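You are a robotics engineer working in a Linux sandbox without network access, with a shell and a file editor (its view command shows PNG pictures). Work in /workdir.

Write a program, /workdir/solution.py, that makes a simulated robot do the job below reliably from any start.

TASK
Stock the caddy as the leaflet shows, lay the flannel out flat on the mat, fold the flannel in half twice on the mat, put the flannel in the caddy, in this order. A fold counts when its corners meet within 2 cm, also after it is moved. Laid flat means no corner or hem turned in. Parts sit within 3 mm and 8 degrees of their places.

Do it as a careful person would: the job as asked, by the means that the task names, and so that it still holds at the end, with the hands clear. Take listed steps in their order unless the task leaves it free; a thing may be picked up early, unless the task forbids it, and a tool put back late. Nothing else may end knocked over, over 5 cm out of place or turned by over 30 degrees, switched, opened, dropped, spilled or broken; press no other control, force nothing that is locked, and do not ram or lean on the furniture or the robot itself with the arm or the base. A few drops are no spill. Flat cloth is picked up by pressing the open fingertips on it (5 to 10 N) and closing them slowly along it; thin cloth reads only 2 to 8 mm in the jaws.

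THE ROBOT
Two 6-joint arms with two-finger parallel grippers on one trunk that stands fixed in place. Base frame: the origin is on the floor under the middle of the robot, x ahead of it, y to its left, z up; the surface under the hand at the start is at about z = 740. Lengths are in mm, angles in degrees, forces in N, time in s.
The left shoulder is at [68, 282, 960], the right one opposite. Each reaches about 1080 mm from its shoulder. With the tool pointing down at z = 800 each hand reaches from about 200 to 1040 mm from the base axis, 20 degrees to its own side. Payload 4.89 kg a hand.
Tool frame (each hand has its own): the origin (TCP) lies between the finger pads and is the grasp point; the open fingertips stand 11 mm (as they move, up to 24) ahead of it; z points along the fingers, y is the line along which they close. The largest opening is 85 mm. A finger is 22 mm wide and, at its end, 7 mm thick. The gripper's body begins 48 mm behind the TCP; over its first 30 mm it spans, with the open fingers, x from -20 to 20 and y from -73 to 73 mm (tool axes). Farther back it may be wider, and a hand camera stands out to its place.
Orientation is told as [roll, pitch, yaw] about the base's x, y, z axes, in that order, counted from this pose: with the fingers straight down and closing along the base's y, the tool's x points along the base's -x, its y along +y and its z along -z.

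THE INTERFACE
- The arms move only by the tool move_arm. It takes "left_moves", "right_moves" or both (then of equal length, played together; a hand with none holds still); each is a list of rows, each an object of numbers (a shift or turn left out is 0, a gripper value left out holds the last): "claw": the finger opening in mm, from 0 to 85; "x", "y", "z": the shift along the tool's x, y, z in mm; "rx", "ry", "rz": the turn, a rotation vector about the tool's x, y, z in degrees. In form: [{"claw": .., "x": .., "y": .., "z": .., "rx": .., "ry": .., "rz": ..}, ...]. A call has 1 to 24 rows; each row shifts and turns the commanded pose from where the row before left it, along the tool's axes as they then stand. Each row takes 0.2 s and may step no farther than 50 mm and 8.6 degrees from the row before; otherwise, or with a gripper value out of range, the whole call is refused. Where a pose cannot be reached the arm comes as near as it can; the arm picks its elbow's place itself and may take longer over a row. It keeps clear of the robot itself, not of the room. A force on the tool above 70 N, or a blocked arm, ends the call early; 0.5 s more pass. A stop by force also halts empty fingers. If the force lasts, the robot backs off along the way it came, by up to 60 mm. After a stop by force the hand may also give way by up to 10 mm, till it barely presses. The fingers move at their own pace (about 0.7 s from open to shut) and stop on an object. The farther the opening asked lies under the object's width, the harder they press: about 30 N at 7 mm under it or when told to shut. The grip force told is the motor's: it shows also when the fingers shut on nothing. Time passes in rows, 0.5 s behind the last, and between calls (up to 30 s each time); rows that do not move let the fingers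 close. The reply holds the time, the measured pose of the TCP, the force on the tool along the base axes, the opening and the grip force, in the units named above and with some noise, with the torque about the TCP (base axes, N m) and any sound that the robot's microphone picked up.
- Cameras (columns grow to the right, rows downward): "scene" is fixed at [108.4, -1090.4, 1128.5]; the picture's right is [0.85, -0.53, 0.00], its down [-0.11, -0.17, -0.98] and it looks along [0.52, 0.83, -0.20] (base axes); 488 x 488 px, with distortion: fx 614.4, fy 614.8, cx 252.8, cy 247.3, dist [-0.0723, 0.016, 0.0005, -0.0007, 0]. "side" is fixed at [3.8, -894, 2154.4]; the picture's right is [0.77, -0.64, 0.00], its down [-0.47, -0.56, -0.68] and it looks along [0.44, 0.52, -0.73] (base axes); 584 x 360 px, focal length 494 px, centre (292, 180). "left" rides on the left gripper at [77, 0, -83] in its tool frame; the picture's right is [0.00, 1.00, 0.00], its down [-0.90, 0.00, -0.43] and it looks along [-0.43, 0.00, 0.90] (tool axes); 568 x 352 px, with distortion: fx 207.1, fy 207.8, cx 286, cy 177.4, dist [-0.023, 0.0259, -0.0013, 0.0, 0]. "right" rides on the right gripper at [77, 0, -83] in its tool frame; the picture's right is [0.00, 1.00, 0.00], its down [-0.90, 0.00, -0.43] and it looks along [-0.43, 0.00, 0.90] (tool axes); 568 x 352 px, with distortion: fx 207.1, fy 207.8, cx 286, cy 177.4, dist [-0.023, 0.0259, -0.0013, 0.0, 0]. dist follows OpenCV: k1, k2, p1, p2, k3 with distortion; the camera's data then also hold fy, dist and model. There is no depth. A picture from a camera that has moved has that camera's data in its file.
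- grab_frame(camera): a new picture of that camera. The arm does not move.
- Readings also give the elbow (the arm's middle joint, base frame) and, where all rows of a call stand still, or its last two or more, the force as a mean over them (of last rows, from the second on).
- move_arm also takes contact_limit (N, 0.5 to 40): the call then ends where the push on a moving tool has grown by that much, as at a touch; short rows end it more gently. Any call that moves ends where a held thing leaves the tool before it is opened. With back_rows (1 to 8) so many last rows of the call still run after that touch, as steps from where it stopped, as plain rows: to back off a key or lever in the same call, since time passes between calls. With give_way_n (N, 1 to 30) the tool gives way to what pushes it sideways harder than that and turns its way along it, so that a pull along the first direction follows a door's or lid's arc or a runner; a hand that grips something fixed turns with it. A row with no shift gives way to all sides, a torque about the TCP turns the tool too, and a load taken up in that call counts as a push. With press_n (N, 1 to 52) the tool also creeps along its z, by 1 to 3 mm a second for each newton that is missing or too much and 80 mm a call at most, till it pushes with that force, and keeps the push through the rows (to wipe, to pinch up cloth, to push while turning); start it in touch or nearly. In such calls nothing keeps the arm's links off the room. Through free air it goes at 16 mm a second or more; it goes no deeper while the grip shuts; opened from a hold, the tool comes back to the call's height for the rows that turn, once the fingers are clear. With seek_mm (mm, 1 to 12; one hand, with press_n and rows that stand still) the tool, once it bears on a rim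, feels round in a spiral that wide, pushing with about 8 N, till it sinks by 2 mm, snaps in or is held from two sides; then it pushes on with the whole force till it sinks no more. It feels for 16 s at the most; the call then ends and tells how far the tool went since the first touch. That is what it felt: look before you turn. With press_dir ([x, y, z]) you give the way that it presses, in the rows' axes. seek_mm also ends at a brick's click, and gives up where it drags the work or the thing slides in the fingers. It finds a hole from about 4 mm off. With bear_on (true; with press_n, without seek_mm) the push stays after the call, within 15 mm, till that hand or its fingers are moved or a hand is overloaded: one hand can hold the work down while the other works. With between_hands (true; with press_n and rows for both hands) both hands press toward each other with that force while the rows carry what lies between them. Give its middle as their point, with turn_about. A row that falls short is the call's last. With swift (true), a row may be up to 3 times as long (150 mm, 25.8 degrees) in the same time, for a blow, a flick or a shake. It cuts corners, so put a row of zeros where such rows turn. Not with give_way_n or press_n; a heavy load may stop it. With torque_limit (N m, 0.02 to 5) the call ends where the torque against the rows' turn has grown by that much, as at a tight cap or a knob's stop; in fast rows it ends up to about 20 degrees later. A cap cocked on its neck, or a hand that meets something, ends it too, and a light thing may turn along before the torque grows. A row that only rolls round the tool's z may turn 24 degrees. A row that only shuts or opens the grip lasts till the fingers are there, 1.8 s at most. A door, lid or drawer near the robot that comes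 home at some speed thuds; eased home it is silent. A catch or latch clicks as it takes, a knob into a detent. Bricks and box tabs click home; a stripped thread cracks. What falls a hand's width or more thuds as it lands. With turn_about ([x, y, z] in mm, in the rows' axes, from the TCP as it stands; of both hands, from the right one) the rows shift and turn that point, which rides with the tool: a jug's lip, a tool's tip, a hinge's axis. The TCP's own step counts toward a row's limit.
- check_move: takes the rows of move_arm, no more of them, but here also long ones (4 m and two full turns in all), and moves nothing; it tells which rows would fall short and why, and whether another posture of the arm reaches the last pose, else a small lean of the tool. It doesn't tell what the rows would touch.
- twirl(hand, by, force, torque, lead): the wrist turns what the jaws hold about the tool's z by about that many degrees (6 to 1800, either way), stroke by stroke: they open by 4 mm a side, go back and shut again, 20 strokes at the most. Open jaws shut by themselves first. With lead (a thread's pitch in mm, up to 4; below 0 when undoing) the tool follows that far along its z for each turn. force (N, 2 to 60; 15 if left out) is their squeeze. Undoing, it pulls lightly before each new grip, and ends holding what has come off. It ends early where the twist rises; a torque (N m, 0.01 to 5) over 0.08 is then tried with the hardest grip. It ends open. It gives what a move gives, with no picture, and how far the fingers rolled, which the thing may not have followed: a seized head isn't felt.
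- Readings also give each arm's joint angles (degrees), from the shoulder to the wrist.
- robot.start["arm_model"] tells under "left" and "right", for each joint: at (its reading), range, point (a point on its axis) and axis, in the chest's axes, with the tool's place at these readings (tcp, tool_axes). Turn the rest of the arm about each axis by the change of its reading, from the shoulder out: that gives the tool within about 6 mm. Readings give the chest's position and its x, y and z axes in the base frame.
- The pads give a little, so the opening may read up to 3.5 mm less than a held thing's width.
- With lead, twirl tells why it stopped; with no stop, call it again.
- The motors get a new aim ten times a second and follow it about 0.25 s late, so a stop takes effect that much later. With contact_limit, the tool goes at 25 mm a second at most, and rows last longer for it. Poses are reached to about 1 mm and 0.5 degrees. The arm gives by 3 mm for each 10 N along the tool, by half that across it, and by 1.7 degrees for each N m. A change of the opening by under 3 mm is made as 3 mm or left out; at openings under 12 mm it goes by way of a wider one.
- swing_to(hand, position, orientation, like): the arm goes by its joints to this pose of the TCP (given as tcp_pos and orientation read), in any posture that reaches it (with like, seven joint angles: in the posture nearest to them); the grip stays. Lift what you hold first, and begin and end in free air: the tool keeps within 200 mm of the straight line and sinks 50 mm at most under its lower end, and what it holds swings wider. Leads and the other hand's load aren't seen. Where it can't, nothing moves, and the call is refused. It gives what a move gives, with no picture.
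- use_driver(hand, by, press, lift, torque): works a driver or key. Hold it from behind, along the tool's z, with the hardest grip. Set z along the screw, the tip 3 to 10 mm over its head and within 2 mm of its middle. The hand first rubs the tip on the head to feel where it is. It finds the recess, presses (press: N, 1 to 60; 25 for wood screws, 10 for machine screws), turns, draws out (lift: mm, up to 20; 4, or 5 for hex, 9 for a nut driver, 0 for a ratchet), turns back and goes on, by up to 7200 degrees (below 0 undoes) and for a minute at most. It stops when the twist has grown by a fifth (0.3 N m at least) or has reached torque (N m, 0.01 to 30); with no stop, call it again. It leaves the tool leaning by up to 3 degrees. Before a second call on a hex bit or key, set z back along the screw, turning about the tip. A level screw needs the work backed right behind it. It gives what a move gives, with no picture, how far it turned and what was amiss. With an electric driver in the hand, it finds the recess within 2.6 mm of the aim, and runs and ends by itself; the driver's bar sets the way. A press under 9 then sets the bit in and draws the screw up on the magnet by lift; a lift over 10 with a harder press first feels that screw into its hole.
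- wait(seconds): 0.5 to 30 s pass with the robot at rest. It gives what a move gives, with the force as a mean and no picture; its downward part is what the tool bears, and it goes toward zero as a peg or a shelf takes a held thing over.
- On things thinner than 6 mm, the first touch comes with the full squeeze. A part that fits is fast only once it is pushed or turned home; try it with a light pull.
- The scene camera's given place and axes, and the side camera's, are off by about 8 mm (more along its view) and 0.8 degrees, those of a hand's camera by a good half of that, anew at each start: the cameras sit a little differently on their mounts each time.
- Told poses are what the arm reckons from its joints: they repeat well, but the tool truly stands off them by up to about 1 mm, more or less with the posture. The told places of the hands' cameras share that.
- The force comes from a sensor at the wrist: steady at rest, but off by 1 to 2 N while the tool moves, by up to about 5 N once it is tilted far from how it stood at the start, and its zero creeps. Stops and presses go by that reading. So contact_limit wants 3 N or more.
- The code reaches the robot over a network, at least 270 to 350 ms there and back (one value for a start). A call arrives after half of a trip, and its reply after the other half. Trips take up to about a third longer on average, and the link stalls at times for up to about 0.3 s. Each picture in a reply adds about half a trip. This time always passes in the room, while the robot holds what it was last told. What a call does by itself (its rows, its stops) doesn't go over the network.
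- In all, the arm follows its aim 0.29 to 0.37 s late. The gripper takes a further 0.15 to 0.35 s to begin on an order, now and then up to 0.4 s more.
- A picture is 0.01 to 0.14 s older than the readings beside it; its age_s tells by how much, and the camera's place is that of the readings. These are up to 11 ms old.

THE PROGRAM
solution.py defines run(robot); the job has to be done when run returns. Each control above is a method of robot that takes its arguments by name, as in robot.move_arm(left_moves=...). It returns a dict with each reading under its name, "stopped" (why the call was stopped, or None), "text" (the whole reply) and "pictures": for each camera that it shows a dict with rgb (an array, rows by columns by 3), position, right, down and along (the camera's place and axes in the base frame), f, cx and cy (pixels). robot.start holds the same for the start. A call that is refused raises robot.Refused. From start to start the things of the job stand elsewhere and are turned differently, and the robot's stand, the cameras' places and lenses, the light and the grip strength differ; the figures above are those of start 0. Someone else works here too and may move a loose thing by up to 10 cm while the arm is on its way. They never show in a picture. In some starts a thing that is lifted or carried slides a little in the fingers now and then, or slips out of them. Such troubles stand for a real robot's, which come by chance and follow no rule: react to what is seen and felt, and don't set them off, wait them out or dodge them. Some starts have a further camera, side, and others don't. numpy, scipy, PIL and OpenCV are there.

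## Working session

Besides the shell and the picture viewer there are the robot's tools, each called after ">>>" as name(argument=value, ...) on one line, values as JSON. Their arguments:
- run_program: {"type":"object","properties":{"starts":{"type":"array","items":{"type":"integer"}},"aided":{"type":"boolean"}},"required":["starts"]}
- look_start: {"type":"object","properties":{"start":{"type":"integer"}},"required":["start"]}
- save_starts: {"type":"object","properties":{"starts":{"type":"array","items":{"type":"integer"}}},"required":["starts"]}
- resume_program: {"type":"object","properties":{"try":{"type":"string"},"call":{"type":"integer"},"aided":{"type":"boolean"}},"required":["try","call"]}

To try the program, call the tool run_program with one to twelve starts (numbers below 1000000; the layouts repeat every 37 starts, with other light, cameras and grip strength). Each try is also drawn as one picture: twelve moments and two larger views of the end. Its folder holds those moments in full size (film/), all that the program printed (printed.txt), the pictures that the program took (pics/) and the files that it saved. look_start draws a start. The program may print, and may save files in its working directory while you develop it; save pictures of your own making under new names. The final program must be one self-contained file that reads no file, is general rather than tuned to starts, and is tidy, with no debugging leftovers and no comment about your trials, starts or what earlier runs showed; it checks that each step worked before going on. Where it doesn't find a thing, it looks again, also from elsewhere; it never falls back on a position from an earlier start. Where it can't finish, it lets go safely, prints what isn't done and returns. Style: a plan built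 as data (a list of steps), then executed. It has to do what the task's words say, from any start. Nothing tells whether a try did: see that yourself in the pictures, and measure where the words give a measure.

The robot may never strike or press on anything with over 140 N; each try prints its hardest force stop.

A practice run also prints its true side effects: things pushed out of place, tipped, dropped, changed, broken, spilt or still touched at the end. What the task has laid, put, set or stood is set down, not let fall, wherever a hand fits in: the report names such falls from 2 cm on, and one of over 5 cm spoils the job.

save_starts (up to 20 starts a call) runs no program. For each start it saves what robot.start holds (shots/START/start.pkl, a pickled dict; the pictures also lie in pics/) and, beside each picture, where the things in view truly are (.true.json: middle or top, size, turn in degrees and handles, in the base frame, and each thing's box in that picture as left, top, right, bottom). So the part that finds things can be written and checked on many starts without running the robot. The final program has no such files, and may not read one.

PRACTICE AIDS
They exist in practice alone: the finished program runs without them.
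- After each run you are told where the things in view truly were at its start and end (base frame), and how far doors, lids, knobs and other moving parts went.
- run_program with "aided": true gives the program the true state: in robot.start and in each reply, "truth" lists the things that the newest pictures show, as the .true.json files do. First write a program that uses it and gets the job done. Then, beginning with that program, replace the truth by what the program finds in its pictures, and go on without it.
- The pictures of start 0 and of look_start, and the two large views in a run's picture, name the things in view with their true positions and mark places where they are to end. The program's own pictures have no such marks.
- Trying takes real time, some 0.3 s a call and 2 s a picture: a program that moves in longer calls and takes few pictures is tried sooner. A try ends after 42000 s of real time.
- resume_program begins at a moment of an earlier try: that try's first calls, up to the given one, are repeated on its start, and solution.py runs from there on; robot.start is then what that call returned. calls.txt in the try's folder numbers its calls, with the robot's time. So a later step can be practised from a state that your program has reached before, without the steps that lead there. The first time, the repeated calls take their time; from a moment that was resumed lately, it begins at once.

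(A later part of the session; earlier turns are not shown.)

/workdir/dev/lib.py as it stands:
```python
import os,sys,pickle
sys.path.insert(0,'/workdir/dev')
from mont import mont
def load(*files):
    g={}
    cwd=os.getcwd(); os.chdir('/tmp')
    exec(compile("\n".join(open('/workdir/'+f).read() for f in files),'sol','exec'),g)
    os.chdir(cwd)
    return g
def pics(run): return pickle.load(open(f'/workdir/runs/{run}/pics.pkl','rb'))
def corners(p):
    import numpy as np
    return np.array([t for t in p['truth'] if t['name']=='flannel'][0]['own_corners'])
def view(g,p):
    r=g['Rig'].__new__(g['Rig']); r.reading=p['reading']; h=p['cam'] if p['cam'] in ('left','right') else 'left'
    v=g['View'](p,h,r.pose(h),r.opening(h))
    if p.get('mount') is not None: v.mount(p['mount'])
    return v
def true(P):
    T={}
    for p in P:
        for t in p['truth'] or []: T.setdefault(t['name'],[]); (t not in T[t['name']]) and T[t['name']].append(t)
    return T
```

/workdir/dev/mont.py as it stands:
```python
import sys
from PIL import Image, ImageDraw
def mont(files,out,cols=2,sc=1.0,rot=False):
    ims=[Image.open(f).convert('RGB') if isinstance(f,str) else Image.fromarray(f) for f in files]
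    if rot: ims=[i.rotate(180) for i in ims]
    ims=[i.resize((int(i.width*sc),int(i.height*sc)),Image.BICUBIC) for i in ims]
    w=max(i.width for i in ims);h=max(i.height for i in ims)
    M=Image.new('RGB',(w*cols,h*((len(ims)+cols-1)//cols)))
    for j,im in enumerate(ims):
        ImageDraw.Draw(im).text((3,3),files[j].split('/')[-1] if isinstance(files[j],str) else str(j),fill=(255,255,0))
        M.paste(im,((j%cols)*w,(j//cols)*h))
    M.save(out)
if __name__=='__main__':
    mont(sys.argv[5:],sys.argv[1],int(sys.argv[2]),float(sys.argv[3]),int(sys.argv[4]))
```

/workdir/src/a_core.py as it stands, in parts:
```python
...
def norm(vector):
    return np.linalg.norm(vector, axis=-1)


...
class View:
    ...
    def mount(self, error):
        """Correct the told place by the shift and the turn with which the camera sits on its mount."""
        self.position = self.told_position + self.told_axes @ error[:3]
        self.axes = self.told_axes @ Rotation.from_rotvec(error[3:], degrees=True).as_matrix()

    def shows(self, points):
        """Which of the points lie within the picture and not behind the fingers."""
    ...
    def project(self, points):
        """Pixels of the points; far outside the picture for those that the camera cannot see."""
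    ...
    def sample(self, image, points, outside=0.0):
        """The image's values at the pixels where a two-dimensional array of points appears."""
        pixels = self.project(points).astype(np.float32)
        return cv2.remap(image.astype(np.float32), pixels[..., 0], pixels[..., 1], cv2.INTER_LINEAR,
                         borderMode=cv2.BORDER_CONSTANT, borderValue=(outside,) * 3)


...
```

```bash
cd /workdir; for s in 0; do echo == $s; grep -v "   pic" runs/013_start$s/log.txt | tail -n +8 | cut -c1-220 | head -80; done; for s in 1 3 15 24 22; do echo == $s; grep -E "^(STOCK|short|seek|check|caddy|   ASTRAY)" runs/013_start$s/log.txt | cut -c1-150; done
```

```text
== 0
footprint 0.78 [782. 300.   0.]
footprint 0.92 [766. -40.   0.]
calibration 0.91 [1.77, 0.13, -4.96, -0.11, 0.12, 0.12, -3.31, -2.03, -1.78, 0.29, -0.11, -0.09, 783.01, 303.62, 0.03, 763.25, -39.53, 0.06]
search red stick 0.62 [ 942. -148.  802.]
refit red stick 0.9 0.78 [948.0, -147.6, 23.9]
search green stick 0.75 [ 666. -266.  802.]
refit green stick 0.86 0.86 [664.8, -268.0, 19.5]
search white stick 0.51 [ 958. -320.  802.]
refit white stick 0.84 0.84 [960.7, -319.2, 60.1]
search felt drum 0.7 [ 656. -342.  768.]
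refit felt drum 0.99 0.88 [656.4, -342.0, 0.0]
search felt drum 0.66 [ 772. -386.  768.]
refit felt drum 0.99 0.81 [773.7, -388.4, -0.0]
search polish pot 0.63 [ 752. -248.  788.]
refit polish pot 0.87 0.79 [752.7, -249.4, 0.0]
STOCK red stick [ 948.  -147.6   23.9] (118.0, 94.0) Hold(hand='right', tilt=16, depth=19, width=20.0) 23.9 0.06
   t 38.7 w 18 n 8   L [ 640.5  481.  1000.2   -0.1    0.1   -0. ] F[ 0.2  0.1 -0.1] o85.3 g0.0
   t 40.9 w 5 n 6   R [ 941.3 -149.8  900.6   14.2    6.3   23.8] F[ 0.4 -0.2 -0.8] o85.3 g0.0
refit red stick 0.95 0.94 [948.4, -147.5, 24.4]
   t 42.9 w 3 n 2   R [ 942.3 -150.4  848.3   14.4    6.5   24.3] F[0.2 0.2 0.2] o85.3 g0.1
refit red stick 0.9 0.76 [948.3, -147.7, 24.8]
   t 45.1 w 3 n 1   R [ 942.2 -150.4  848.1   14.4    6.5   24.2] F[ 0.2  0.1 -0.3] o32.0 g0.0
   t 46.3 w 3 n 1   R [ 942.3 -150.5  833.4   14.3    6.6   24.8] F[ 0.7  0.4 -0.1] o32.0 g0.1
   t 48.3 w 4 n 1 {'contact_limit': 5.0}  R [ 942.2 -150.3  806.4   14.3    6.6   24.8] F[ 0.3 -0.1 -0.3] o32.0 g0.1
   t 50.5 w 6 n 1   R [ 942.2 -150.3  806.3   14.3    6.6   24.8] F[ 0.3 -0.7 -0.4] o20.2 g17.7
   t 53.5 w 8 n 10   R [874.1  55.2 880.5  15.8  -0.   -0.1] F[ 1.  -1.  -0.7] o20.2 g17.7
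caddy 0.86 [763.55, -40.19, -0.02]
   t 55.1 w 5 n 1   R [874.9  54.  839.6  15.8  -0.   -0.1] F[ 0.4 -0.3 -1.3] o20.2 g17.8
   t 57.9 w 6 n 1 {'contact_limit': 6.0} stopped in row 1 (right hand): the force on the tool changed by as much as was asked; the commanded pose now lies on the row's line, as far along as t R [875.   53.6 813.9  15.8  
short 1.7
   t 59.9 w 4 n 1   R [874.9  53.6 813.9  15.8   0.1  -0.1] F[ 1.1 -0.6  0. ] o24.5 g0.1
   t 61.5 w 4 n 3   R [874.5  54.3 879.7  15.8   0.1  -0.1] F[ 1.1 -0.2 -0.8] o24.5 g0.0
   t 63.5 w 4 n 1   R [875.   54.2 880.   15.8   0.1  -0.1] F[ 1.2 -0.5 -0.6] o85.3 g0.0
refit red stick 1.0 0.88 [882.9, 53.7, -0.2]
check True [ 1.4 -0.1]
STOCK green stick [ 664.8 -268.    19.5] (118.0, 58.0) Hold(hand='right', tilt=16, depth=19, width=30.0) -70.53 89.98
   t 67.1 w 6 n 11   R [ 662.1 -262.   900.4    5.5  -15.1  -70.7] F[ 1.  -0.7  0.4] o85.3 g0.1
refit green stick 0.91 0.83 [664.2, -267.4, 18.5]
   t 68.9 w 3 n 2   R [ 661.6 -261.1  847.5    5.   -15.3  -71.5] F[ 1.6 -0.4  1.2] o85.3 g0.0
refit green stick 0.86 0.76 [664.3, -267.4, 18.4]
   t 71.2 w 3 n 1   R [ 661.8 -261.1  847.5    5.   -15.3  -71.5] F[ 1.5 -0.8  1. ] o42.1 g0.1
   t 72.4 w 2 n 1   R [ 661.9 -260.8  832.5    5.   -15.3  -71.5] F[ 1.2 -0.1  0.5] o42.1 g0.0
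   t 74.4 w 3 n 1 {'contact_limit': 5.0}  R [ 662.1 -260.8  805.2    5.   -15.3  -71.5] F[ 1.1 -0.9  1.3] o42.1 g0.0
   t 76.6 w 5 n 1   R [ 662.1 -260.7  805.2    5.1  -15.3  -71.5] F[ 0.9 -1.   1. ] o29.9 g17.8
   t 79.1 w 6 n 13  stopped in row 8 (right hand): the held thing left the tool; the commanded pose is now the measured one R [ 714.4 -195.4  885.6   13.5   -8.8  -32.6] F[ 0.  -0.5  0.1] o23.0 g0.1
   t 81.5 w 4 n 5   R [ 638.7 -223.8  930.9   -0.1   -0.   -60. ] F[ 1.  -0.1 -0.6] o85.3 g0.1
   t 84.7 w 4 n 9   R [ 614.2 -266.7  930.     0.     0.2   -0.2] F[ 1.3  0.1 -0.2] o85.3 g0.0
   t 87.9 w 4 n 9   R [ 639.3 -310.6  930.2   -0.3    0.1   59.9] F[ 0.9  0.  -0.1] o85.3 g0.1
search green stick 0.72 [ 696.3 -227.4  802. ]
refit green stick 0.97 0.89 [695.7, -228.6, 42.5]
STOCK green stick [ 695.7 -228.6   42.5] (118.0, 58.0) Hold(hand='right', tilt=16, depth=19, width=30.0) -47.55 89.98
   t 92.7 w 7 n 15   R [ 691.2 -223.2  900.5   10.8  -11.8  -47.6] F[ 1.2 -0.8  0.2] o85.3 g0.2
refit green stick 0.93 0.88 [696.0, -228.3, 41.7]
   t 94.5 w 3 n 2   R [ 691.6 -223.5  847.9   10.6  -12.   -48.1] F[ 0.5 -0.1  1.1] o85.3 g0.1
refit green stick 0.88 0.88 [695.9, -228.1, 41.5]
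   t 96.8 w 3 n 1   R [ 691.5 -223.5  847.7   10.7  -11.9  -48.1] F[ 0.3 -0.1  1. ] o42.1 g0.1
   t 97.9 w 2 n 1   R [ 691.6 -223.5  832.5   10.6  -12.   -48.6] F[ 0.9 -0.9  0.7] o42.1 g0.1
   t 100.0 w 3 n 1 {'contact_limit': 5.0}  R [ 691.7 -223.5  805.3   10.6  -12.   -48.6] F[ 0.7 -1.3  0.7] o42.1 g0.1
   t 102.4 w 5 n 1   R [ 691.7 -223.5  805.3   10.6  -12.   -48.6] F[ 0.8 -1.1  0.7] o29.9 g18.1
   t 104.1 w 5 n 22  stopped in row 4 (right hand): the held thing left the tool; the commanded pose is now the measured one R [ 705.6 -205.1  885.2   12.2   -9.5  -37.9] F[ 1.1 -0.7 -0.3] o23.0 g0.0
   t 106.5 w 5 n 5   R [ 671.  -184.5  930.3    0.    -0.4  -60.1] F[ 1.2  0.2 -0.8] o85.3 g0.0
   t 109.7 w 7 n 9   R [ 645.8 -227.8  930.1    0.2    0.1    0.2] F[ 1.1  0.7 -0.2] o85.3 g0.1
   t 112.9 w 6 n 9   R [ 670.9 -271.   930.6   -0.2    0.1   60. ] F[ 0.7  0.2 -0.5] o85.3 g0.0
search green stick 0.45 [ 659.9 -274.1  802. ]
refit green stick 0.32 0.58 [658.6, -272.8, 79.9]
search green stick 0.28 [ 661.9 -254.1  802. ]
refit green stick 0.25 0.41 [662.3, -255.7, 78.2]
search green stick 0.23 [ 657.9 -294.1  802. ]
refit green stick 0.28 0.44 [658.2, -288.7, 113.6]
   t 116.7 w 8 n 8   L [ 730.   250.6 1000.2   -0.2    0.2    0.1] F[-0.3  0.2 -0.4] o85.3 g0.0 R [ 730.  -169.9 1000.8   -0.    -0.1   -0.1] F[ 0.5  0.  -1.2] o85.3 g0.1
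   t 120.2 w 6 n 8   L [750.1 160.5 959.3  -0.1  18.2  55.3] F[-0.6  0.5 -1.9] o85.3 g0.2 R [ 750.4 -259.6  960.5   -0.    18.1   54.8] F[ 0.5  0.9 -1.3] o85.3 g0.0
   t 123.4 w 6 n 7   L [840.4 221.7 939.    7.8   0.1 100. ] F[-0.3  0.   0. ] o85.3 g0.0 R [ 839.6 -199.2  939.9    7.8    0.    99.9] F[1.2 0.2 0. ] o85.3 g0.1
   t 127.9 w 7 n 13   L [660.1 250.5 930.3  31.9   0.    0. ] F[ 1.1 -0.8 -0.5] o85.3 g0.0 R [ 660.  -169.8  930.4   32.    -0.1   -0. ] F[ 1.2 -0.7 -1.4] o85.3 g0.0
   t 131.5 w 6 n 9   L [749.6 340.3 960.3   0.1 -17.8 -54.8] F[-0.7 -1.  -1.3] o85.3 g0.1 R [750.  -79.3 960.4   0.3 -18.  -54.8] F[ 1.5 -0.5  0.4] o85.3 g0.1
   t 134.8 w 6 n 7   L [ 840.2  280.2  939.6    7.6    0.1 -100.2] F[-0.3 -0.8 -0.5] o85.3 g0.0 R [ 840.7 -139.9  939.8    7.8   -0.3 -100.1] F[ 1.  -0.3 -0.3] o85.3 g0.0
   t 139.2 w 8 n 13   L [789.7 250.6 959.7 -15.1   0.1  -0. ] F[-0.6 -0.2 -0.2] o85.3 g0.1 R [ 790.  -169.9  960.4  -15.    -0.1   -0.1] F[0.9 1.2 0. ] o85.3 g0.1
search green stick 0.19 [ 674. -288.  802.]
refit green stick 0.3 0.37 [675.7, -284.6, 78.2]
search green stick 0.19 [ 672. -256.  802.]
refit green stick 0.23 0.12 [674.2, -257.0, 0.8]
== 1
STOCK red stick [ 994.9 -211.6  130.1] (118.0, 94.0) Hold(hand='right', tilt=32, depth=19, width=20.0) -49.93 0.0
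caddy 0.92 [811.38, -41.16, -0.1]
short 2.23
check True [ 0.2 -1.6]
STOCK green stick [ 841.  -218.9  -34.7] (-60.0, 0.0) Hold(hand='right', tilt=0, depth=19, width=20.0) -34.67 -0.1
caddy 0.96 [811.55, -41.82, -0.2]
short 0.96
check True [ 0.3 -0.3]
== 3
STOCK red stick [ 767.8 -435.1   68.9] (118.0, 94.0) Hold(hand='right', tilt=8, depth=19, width=20.0) 68.93 -0.2
caddy 0.85 [762.06, -139.44, -0.27]
short 1.7
check True [ 0.5 -0.2]
STOCK green stick [ 848.9 -343.4  142. ] (118.0, 58.0) Hold(hand='right', tilt=0, depth=19, width=30.0) 51.99 89.73
caddy 0.86 [761.98, -139.91, -0.22]
short 23.61
seek t: 92.0
check True [-1.3  0. ]
STOCK white stick [ 950.  -244.8  -29.6] (118.0, 22.0) Hold(hand='right', tilt=8, depth=19, width=30.0) 60.37 89.78
caddy 0.75 [760.44, -140.07, -0.06]
short 1.24
check True [-1.  1.]
STOCK felt drum [ 754.1 -335.1    0. ] (118.0, -14.0) Hold(hand='right', tilt=0, depth=19, width=26.0) 0.0 -60.0
caddy 0.65 [761.6, -140.67, 0.23]
short 19.8
seek t: 148.3
check True [-1.4 -1.7]
STOCK felt drum [ 961.7 -360.6   -0. ] (118.0, -48.0) Hold(hand='right', tilt=0, depth=19, width=26.0) 0.0 -70.0
caddy 0.72 [761.14, -141.52, -0.08]
short 17.9
seek t: 178.0
check True [-0.2 -0.8]
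STOCK polish pot [ 646.8 -392.2    0. ] (118.0, -90.0) Hold(hand='right', tilt=0, depth=19, width=36.0) 0.0 -60.0
caddy 0.79 [761.32, -141.4, -0.31]
short -4.18
check True [-1.5  3.2]
== 15
STOCK red stick [ 812.4 -164.3   63.8] (118.0, 94.0) Hold(hand='left', tilt=16, depth=19, width=30.0) -26.19 -90.13
caddy 0.72 [812.71, 60.13, 0.07]
short 2.02
check True [-0.1 -2.7]
STOCK green stick [1018.4 -131.7   84.6] (-60.0, 0.0) Hold(hand='right', tilt=32, depth=19, width=30.0) -5.44 90.07
caddy 0.61 [811.37, 59.14, -0.44]
short 0.48
check True [-1.3  3.1]
STOCK green stick [750.1  62.7   4.3] (118.0, 58.0) Hold(hand='left', tilt=-24, depth=19, width=30.0) -85.72 89.56
   ASTRAY left [929.9 125.8 884.5  -0.2 -24.   89.6] ['left hand out of reach, approached as far as the arm can: row 1 (row 1: joint 3 at its end (1 i
caddy 0.82 [813.14, 59.59, -0.17]
short 1.24
check True [-0.4  1.3]
== 24
STOCK red stick [ 857.6 -243.5   88.3] (118.0, 94.0) Hold(hand='right', tilt=32, depth=19, width=20.0) 88.32 0.04
caddy 0.93 [813.41, 10.27, -0.1]
short 4.53
check True [1.  0.4]
STOCK green stick [ 984.7 -216.2  107.2] (-60.0, 0.0) Hold(hand='right', tilt=16, depth=19, width=30.0) 17.18 89.9
caddy 0.82 [813.46, 9.3, 0.22]
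short -0.08
check True [0.8 0.4]
STOCK green stick [754.3   9.5  -0.2] (118.0, 58.0) Hold(hand='left', tilt=32, depth=19, width=30.0) 89.76 -89.78
caddy 0.87 [813.3, 8.69, -0.03]
short 0.08
check True [-0.2 -2.8]
== 22
STOCK red stick [ 873.7 -181.6   59.6] (118.0, 94.0) Hold(hand='right', tilt=24, depth=19, width=20.0) 59.57 -0.02
caddy 0.97 [763.41, 9.41, -0.08]
short 20.35
seek t: 81.7
   ASTRAY right [877.8 102.9 880.   24.4   0.4  -0.1] ["right joints allow a turn about the tool's z of: [150.0, -200.0]"]
check True [-1.  -0.8]
STOCK green stick [ 811.7 -206.4  144.4] (118.0, 58.0) Hold(hand='right', tilt=32, depth=19, width=30.0) 54.37 89.92
caddy 0.67 [760.39, 12.12, -2.16]
short 22.78
seek t: 126.8
check True [-3.2  3.8]
STOCK white stick [ 932.1 -220.2  152.5] (118.0, 22.0) Hold(hand='right', tilt=16, depth=19, width=30.0) 62.53 87.84
caddy 0.5 [759.82, 11.57, -2.08]
short 20.32
seek t: 170.9
check False [0. 0.]
STOCK felt drum [ 717.9 -196.4    0. ] (118.0, -14.0) Hold(hand='right', tilt=8, depth=19, width=26.0) 0.0 70.0
caddy 0.53 [761.29, 12.17, -1.56]
short 16.23
seek t: 209.4
check False [0. 0.]
STOCK felt drum [ 781.4 -280.8   -0. ] (118.0, -48.0) Hold(hand='right', tilt=8, depth=19, width=26.0) 0.0 70.0
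caddy 0.5 [763.72, 12.77, -0.54]
short 19.53
seek t: 252.8
check True [ 1.5 -2.6]
STOCK polish pot [ 929.2 -161.7   -0. ] (118.0, -90.0) Hold(hand='right', tilt=8, depth=19, width=36.0) 0.0 60.0
caddy 0.75 [766.26, 13.55, 2.21]
short 13.25
seek t: 297.6
check False [0. 0.]
```

```bash
cd /workdir; grep -n -B6 -A3 "^short 2[03]" runs/013_start22/log.txt | cut -c1-330 | head -24; grep -n -B4 -A3 -E "^short (2[03]|1[79])" runs/013_start3/log.txt | grep -E "pic|short" | cut -c1-40 | tr '\n' ' '; grep -i -m2 -A12 "seek_mm" runs/013_start22/calls.txt | cut -c1-300 | head -8
```

```text
49-   t 58.8 w 10 n 14   R [871.4 102.9 879.1  24.1   0.1  -0.2] F[-0.7 -0.2 -0.8] o20.0 g21.0
50-   pic 16 right [[818, 441, 753], [743, 384, 743], [687, 276, 743], [784, 315, 743]] 804.0 0.18
51-caddy 0.97 [763.41, 9.41, -0.08]
52-   t 60.6 w 4 n 1   R [871.9 103.7 838.1  24.1   0.2  -0.1] F[-1.  -0.5 -0.8] o20.0 g20.1
53-   pic 17 right [[818, 441, 753], [743, 384, 743], [687, 276, 743], [784, 315, 743]] 804.0 0.18
54-   t 62.9 w 5 n 1 {'contact_limit': 6.0} stopped in row 1 (right hand): the force on the tool changed by as much as was asked; the commanded pose now lies on the row's line, as far along as t R [872.1 103.6 831.4  24.    0.2  -0.1] F[-0.3 -0.5 -1.2] o20.0 g20.2
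55:short 20.35
56-   t 81.7 w 73 n 6 {'press_n': 8.0, 'seek_mm': 6.0, 'press_dir': [0.4067366430758, -0.003188868744591355, 0.9135398920110489]}  R [877.8 102.9 810.   24.4   0.4  -0.1] F[-2.4  2.6  6.7] o20.0 g20.3
57-seek t: 81.7
58-left_tcp_pos: [640.0, 480.3, 999.4]
--
126-   t 149.2 w 7 n 10   R [878.5  22.9 884.8   0.5  16.3  88. ] F[-0.1 -0.5 -1. ] o30.0 g20.5
127-   pic 28 right [[818, 441, 753], [743, 384, 743], [687, 276, 743], [784, 315, 743]] 804.0 0.18
128-caddy 0.5 [759.82, 11.57, -2.08]
129-   t 151.2 w 3 n 2   R [878.2  22.8 838.    0.4  16.4  88. ] F[-0.2 -0.4 -0.6] o30.0 g20.3
130-   pic 29 right [[818, 441, 753], [743, 384, 743], [687, 276, 743], [784, 315, 743]] 804.0 0.18
131-   t 153.3 w 3 n 1 {'contact_limit': 6.0} stopped in row 1 (right hand): the force on the tool changed by as much as was asked; the commanded pose now lies on the row's line, as far along as t R [878.3  22.9 831.9   0.4  16.4  88. ] F[-0.6  0.5  0.3] o30.0 g20.4
132:short 20.32
133-   t 170.9 w 46 n 6 {'press_n': 8.0, 'seek_mm': 6.0, 'press_dir': [0.2823414568428763, -0.003348630682872065, 0.9593081300710382]}  R [884.4  21.7 831.5   0.5  16.4  88. ] F[-1.2  2.   6.4] o30.0 g20.8
134-seek t: 170.9
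135-left_tcp_pos: [640.5, 479.9, 999.4]
78-   pic 23 right [[806, 266, 753], [74 80:short 23.61 141-   pic 35 right [[806, 266, 753], [7 143:short 19.8 179-   pic 41 right [[806, 266, 753], [7 181:short 17.9 
```

```bash
cd /workdir; cat > dev/zc.py <<'E'
# zoomed crops round the jaws: run:idx ...
import sys
from lib import *
import numpy as np, cv2
ims=[]; C={}
for a in sys.argv[2:]:
    r,i=a.split(':'); C.setdefault(r,None)
    if C[r] is None: C[r]=pics(r)
    im=C[r][int(i)]['rgb'][::-1,::-1][60:250,190:380]
    im=(255*(im/255.)**0.75).astype(np.uint8)
    ims.append(cv2.resize(im,None,fx=2.6,fy=2.6,interpolation=cv2.INTER_CUBIC))
mont(ims,'/workdir/v/a.png',int(sys.argv[1]))
E
cd dev; python3 zc.py 3 013_start22:16 013_start22:17 013_start22:18 013_start3:23 013_start3:35 013_start3:41
```

```text
(no output)
```

View /workdir/v/a.png

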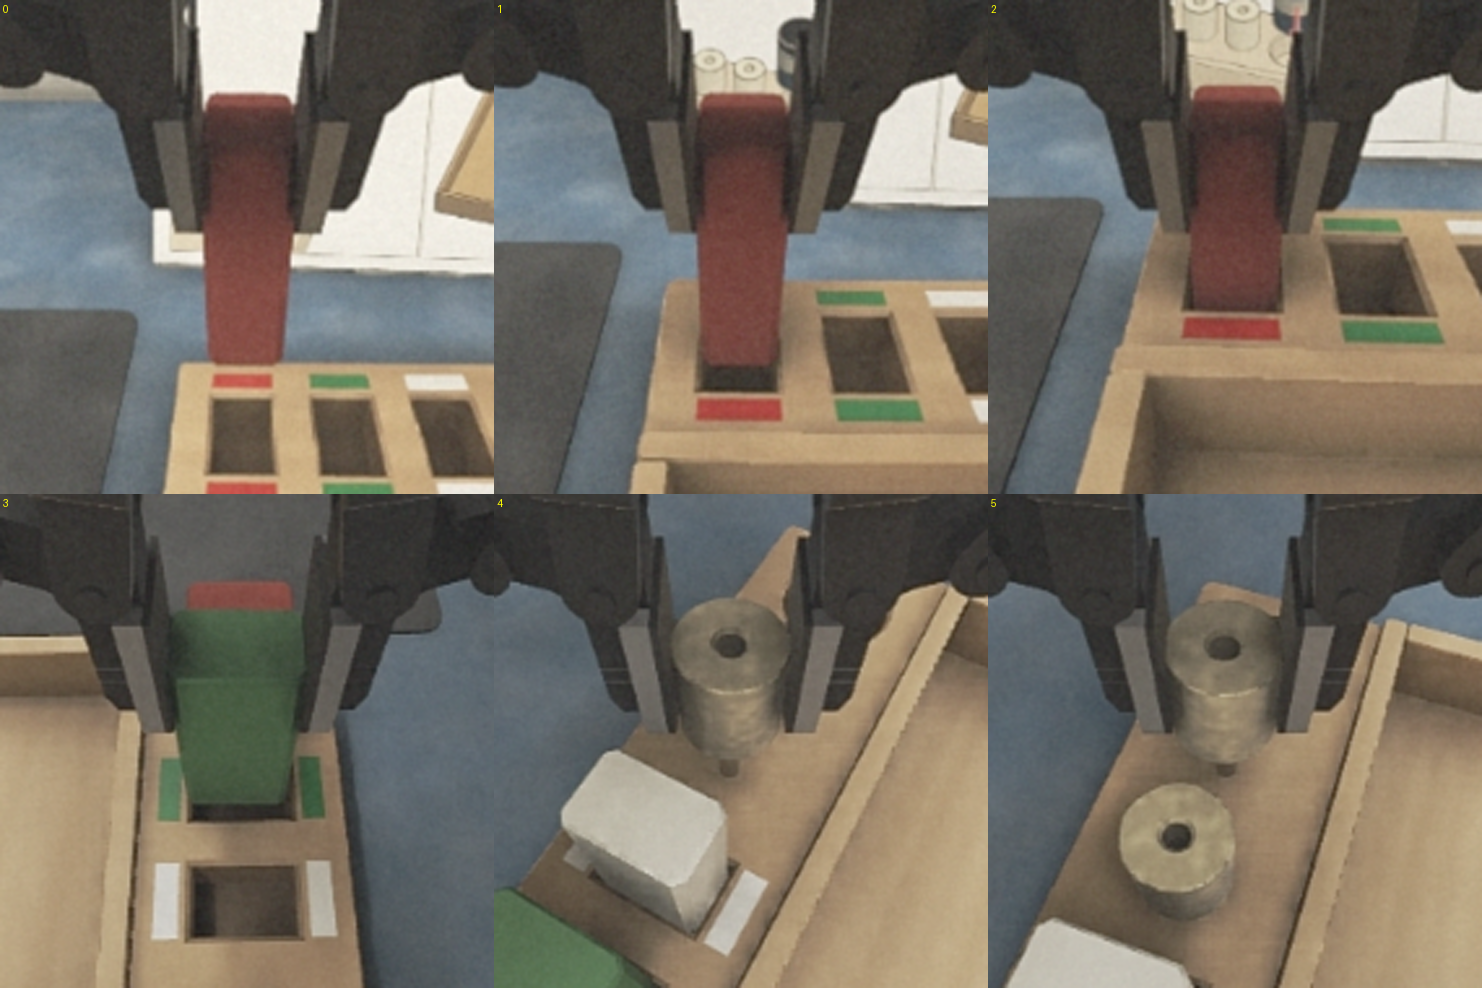

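```bash
cd /workdir; for s in 15 24; do grep -E "^(search|refit) white" runs/013_start$s/log.txt; done; python3 - <<'E'
import sys; sys.path.insert(0,'dev')
from lib import *
g=load('src/a_core.py'); import numpy as np, cv2
ims=[]
for s,p0 in ((15,(1009,-59,775)),(24,(995,-71,775))):
    P=pics(f'013_start{s}')
    for p in P[-14:]:
        v=view(g,p); px=v.project(np.array(p0))
        if p['cam']=='right':
            c=cv2.getRectSubPix(v.rgb,(90,90),tuple(map(float,px))).astype(np.uint8)
            ims.append(cv2.resize(c,None,fx=2.4,fy=2.4,interpolation=cv2.INTER_CUBIC))
mont(ims,'v/a.png',7,1,True)
E
```

```text
search white stick 0.36 [1108. -164.  802.]
refit white stick 0.25 0.83 [1103.1, -167.4, 23.6]
search white stick 0.35 [1008.    0.  802.]
refit white stick 0.39 0.72 [1004.8, 3.1, -1.5]
search white stick 0.33 [1110. -454.  802.]
refit white stick 0.14 0.78 [1091.7, -452.3, 20.6]
search white stick 0.37 [1108. -164.  802.]
refit white stick 0.26 0.83 [1108.7, -164.2, 94.0]
search white stick 0.35 [1008.   -2.  802.]
refit white stick 0.33 0.65 [1004.5, -1.4, -1.5]
search white stick 0.32 [1088. -166.  802.]
refit white stick 0.25 0.77 [1092.5, -165.6, 122.0]
search white stick 0.35 [1044. -174.  802.]
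refit white stick 0.3 0.84 [1042.5, -173.1, 8.5]
search white stick 0.35 [986.  32. 802.]
refit white stick 0.53 0.69 [976.3, 30.2, -34.6]
search white stick 0.29 [1064. -176.  802.]
refit white stick 0.27 0.84 [1058.7, -181.6, 159.3]
search white stick 0.35 [1046. -448.  802.]
refit white stick 0.49 0.54 [1041.1, -452.9, 115.9]
search white stick 0.33 [988.  36. 802.]
refit white stick 0.44 0.73 [980.8, 44.8, 148.1]
search white stick 0.33 [1040. -174.  802.]
refit white stick 0.32 0.77 [1039.5, -178.0, 109.2]
```

View /workdir/v/a.png

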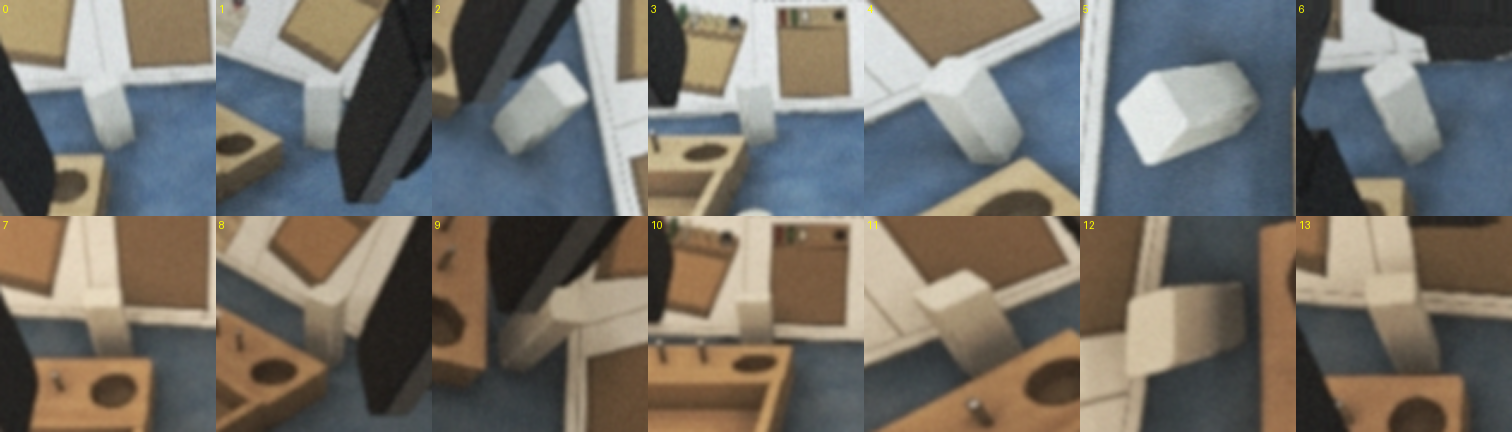

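```bash
cd /workdir; python3 - <<'E'
import sys; sys.path.insert(0,'dev')
from lib import *
g=load('src/a_core.py'); import numpy as np, cv2
ims=[]
def crop(p,p0,n=70,sc=4.5):
    v=view(g,p); px=v.project(np.array(p0))
    c=cv2.getRectSubPix(v.rgb,(n,n),tuple(map(float,px)))
    ims.append(cv2.resize((255*(np.clip(c/200,0,1))**0.7).astype(np.uint8),None,fx=sc,fy=sc,interpolation=cv2.INTER_CUBIC))
P=pics('013_start0')
for p in P[-17:-14]: crop(p,(669,-285,755))
print([t for t in P[-15]['truth'] if 'green' in t['name']])
P=pics('013_start3')
for i in (44,45,46,47,48): 
    v=view(g,P[i]); crop(P[i],(648,-392,764) if i<46 else v.tcp-[0,0,25],100,3.15)
P=pics('013_start22')
for i in range(len(P)-6,len(P)-2):
    v=view(g,P[i]); crop(P[i],(929,-160,764) if i<len(P)-4 else v.tcp-[0,0,25],100,3.15)
mont(ims,'v/a.png',4,1,True)
E
```

```text
[{'name': 'green compound stick', 'centre': [669.0, -285.0, 755.0], 'size': [20.0, 30.0, 62.0], 'yaw': -12.0, 'tilt': 90, 'foot_top_z': [740.0, 770.0]}]
```

View /workdir/v/a.png

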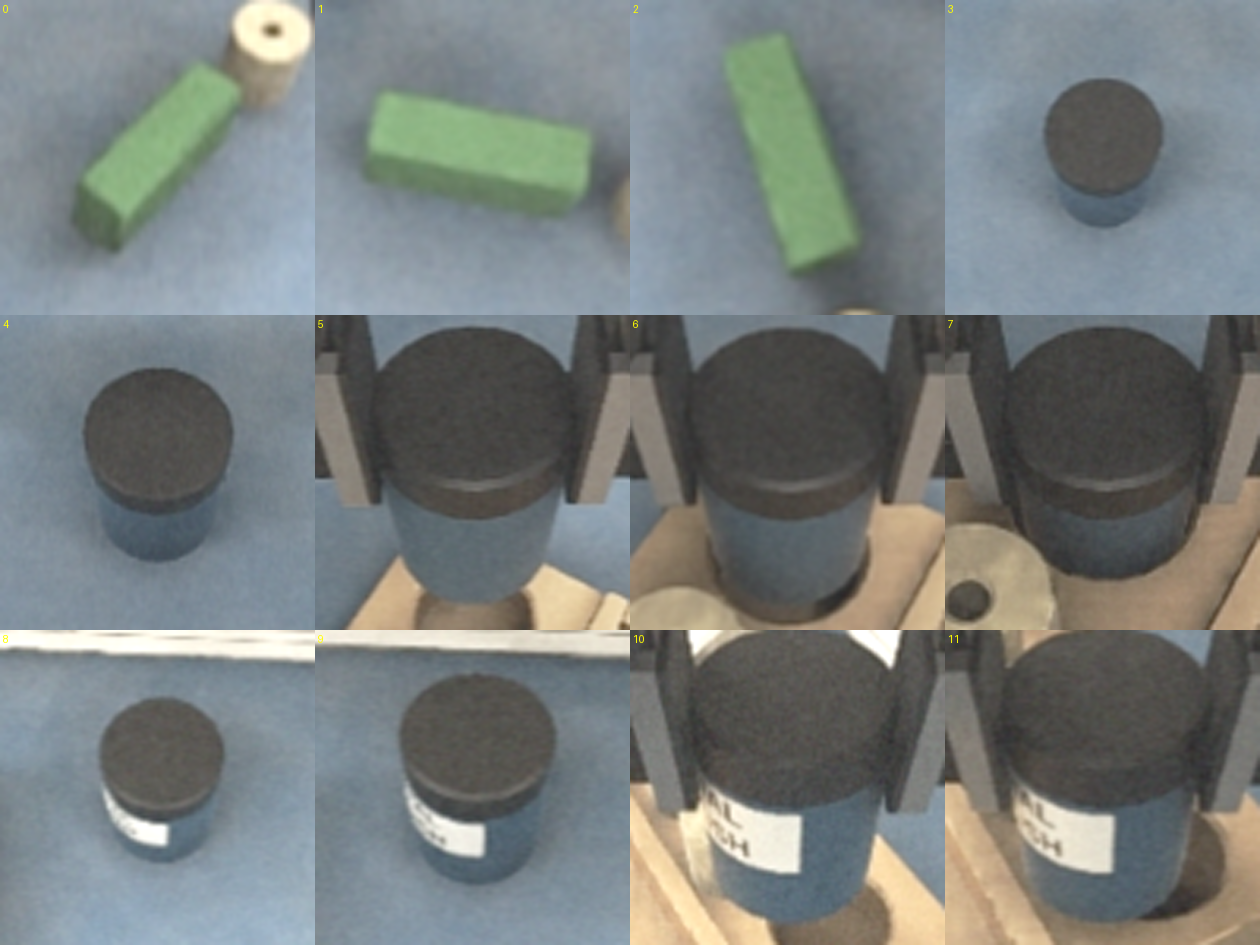

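```bash
cd /workdir; python3 - <<'E'
import sys; sys.path.insert(0,'dev')
from lib import *
g=load('src/a_core.py'); import numpy as np, cv2
M=pickle.load(open('dev/mounts.pkl','rb'))
ims=[]
for s in (0,8,14,22):
    P=pics(f'012_start{s}'); t=true(P)['polish pot'][0]; c=np.array(t['centre'])
    a,z=np.meshgrid(np.arange(-180,180,0.5),np.arange(50,-2,-0.25))
    n=np.dstack([np.cos(np.radians(a+t['yaw']-90)),np.sin(np.radians(a+t['yaw']-90)),0*a])
    pts=c+n*17.7+(z-24)[...,None]*np.array([0,0,1.])
    S=0;W=1e-9
    for p in P:
        v=view(g,p); v.mount(M[s][:6] if v.hand=='left' else M[s][6:12])
        d=v.position-pts; f=(d*n).sum(-1)/np.linalg.norm(d,axis=-1)
        w=(np.clip(f-0.15,0,1)**2*v.shows(pts)/np.linalg.norm(d,axis=-1)**4*1e10)[...,None]
        S=S+w*v.sample(v.rgb,pts); W=W+w
    im=(255*np.clip(S/W/180,0,1)**0.7).astype(np.uint8)
    for k in range(-180,180,30): cv2.line(im,((k+180)*2,0),((k+180)*2,8),(255,255,0))
    for k in range(0,50,10): cv2.line(im,(0,(50-k)*4),(10,(50-k)*4),(255,255,0))
    ims.append(im)
mont(ims,'v/a.png',2,1)
E
```

```text
(no output)
```

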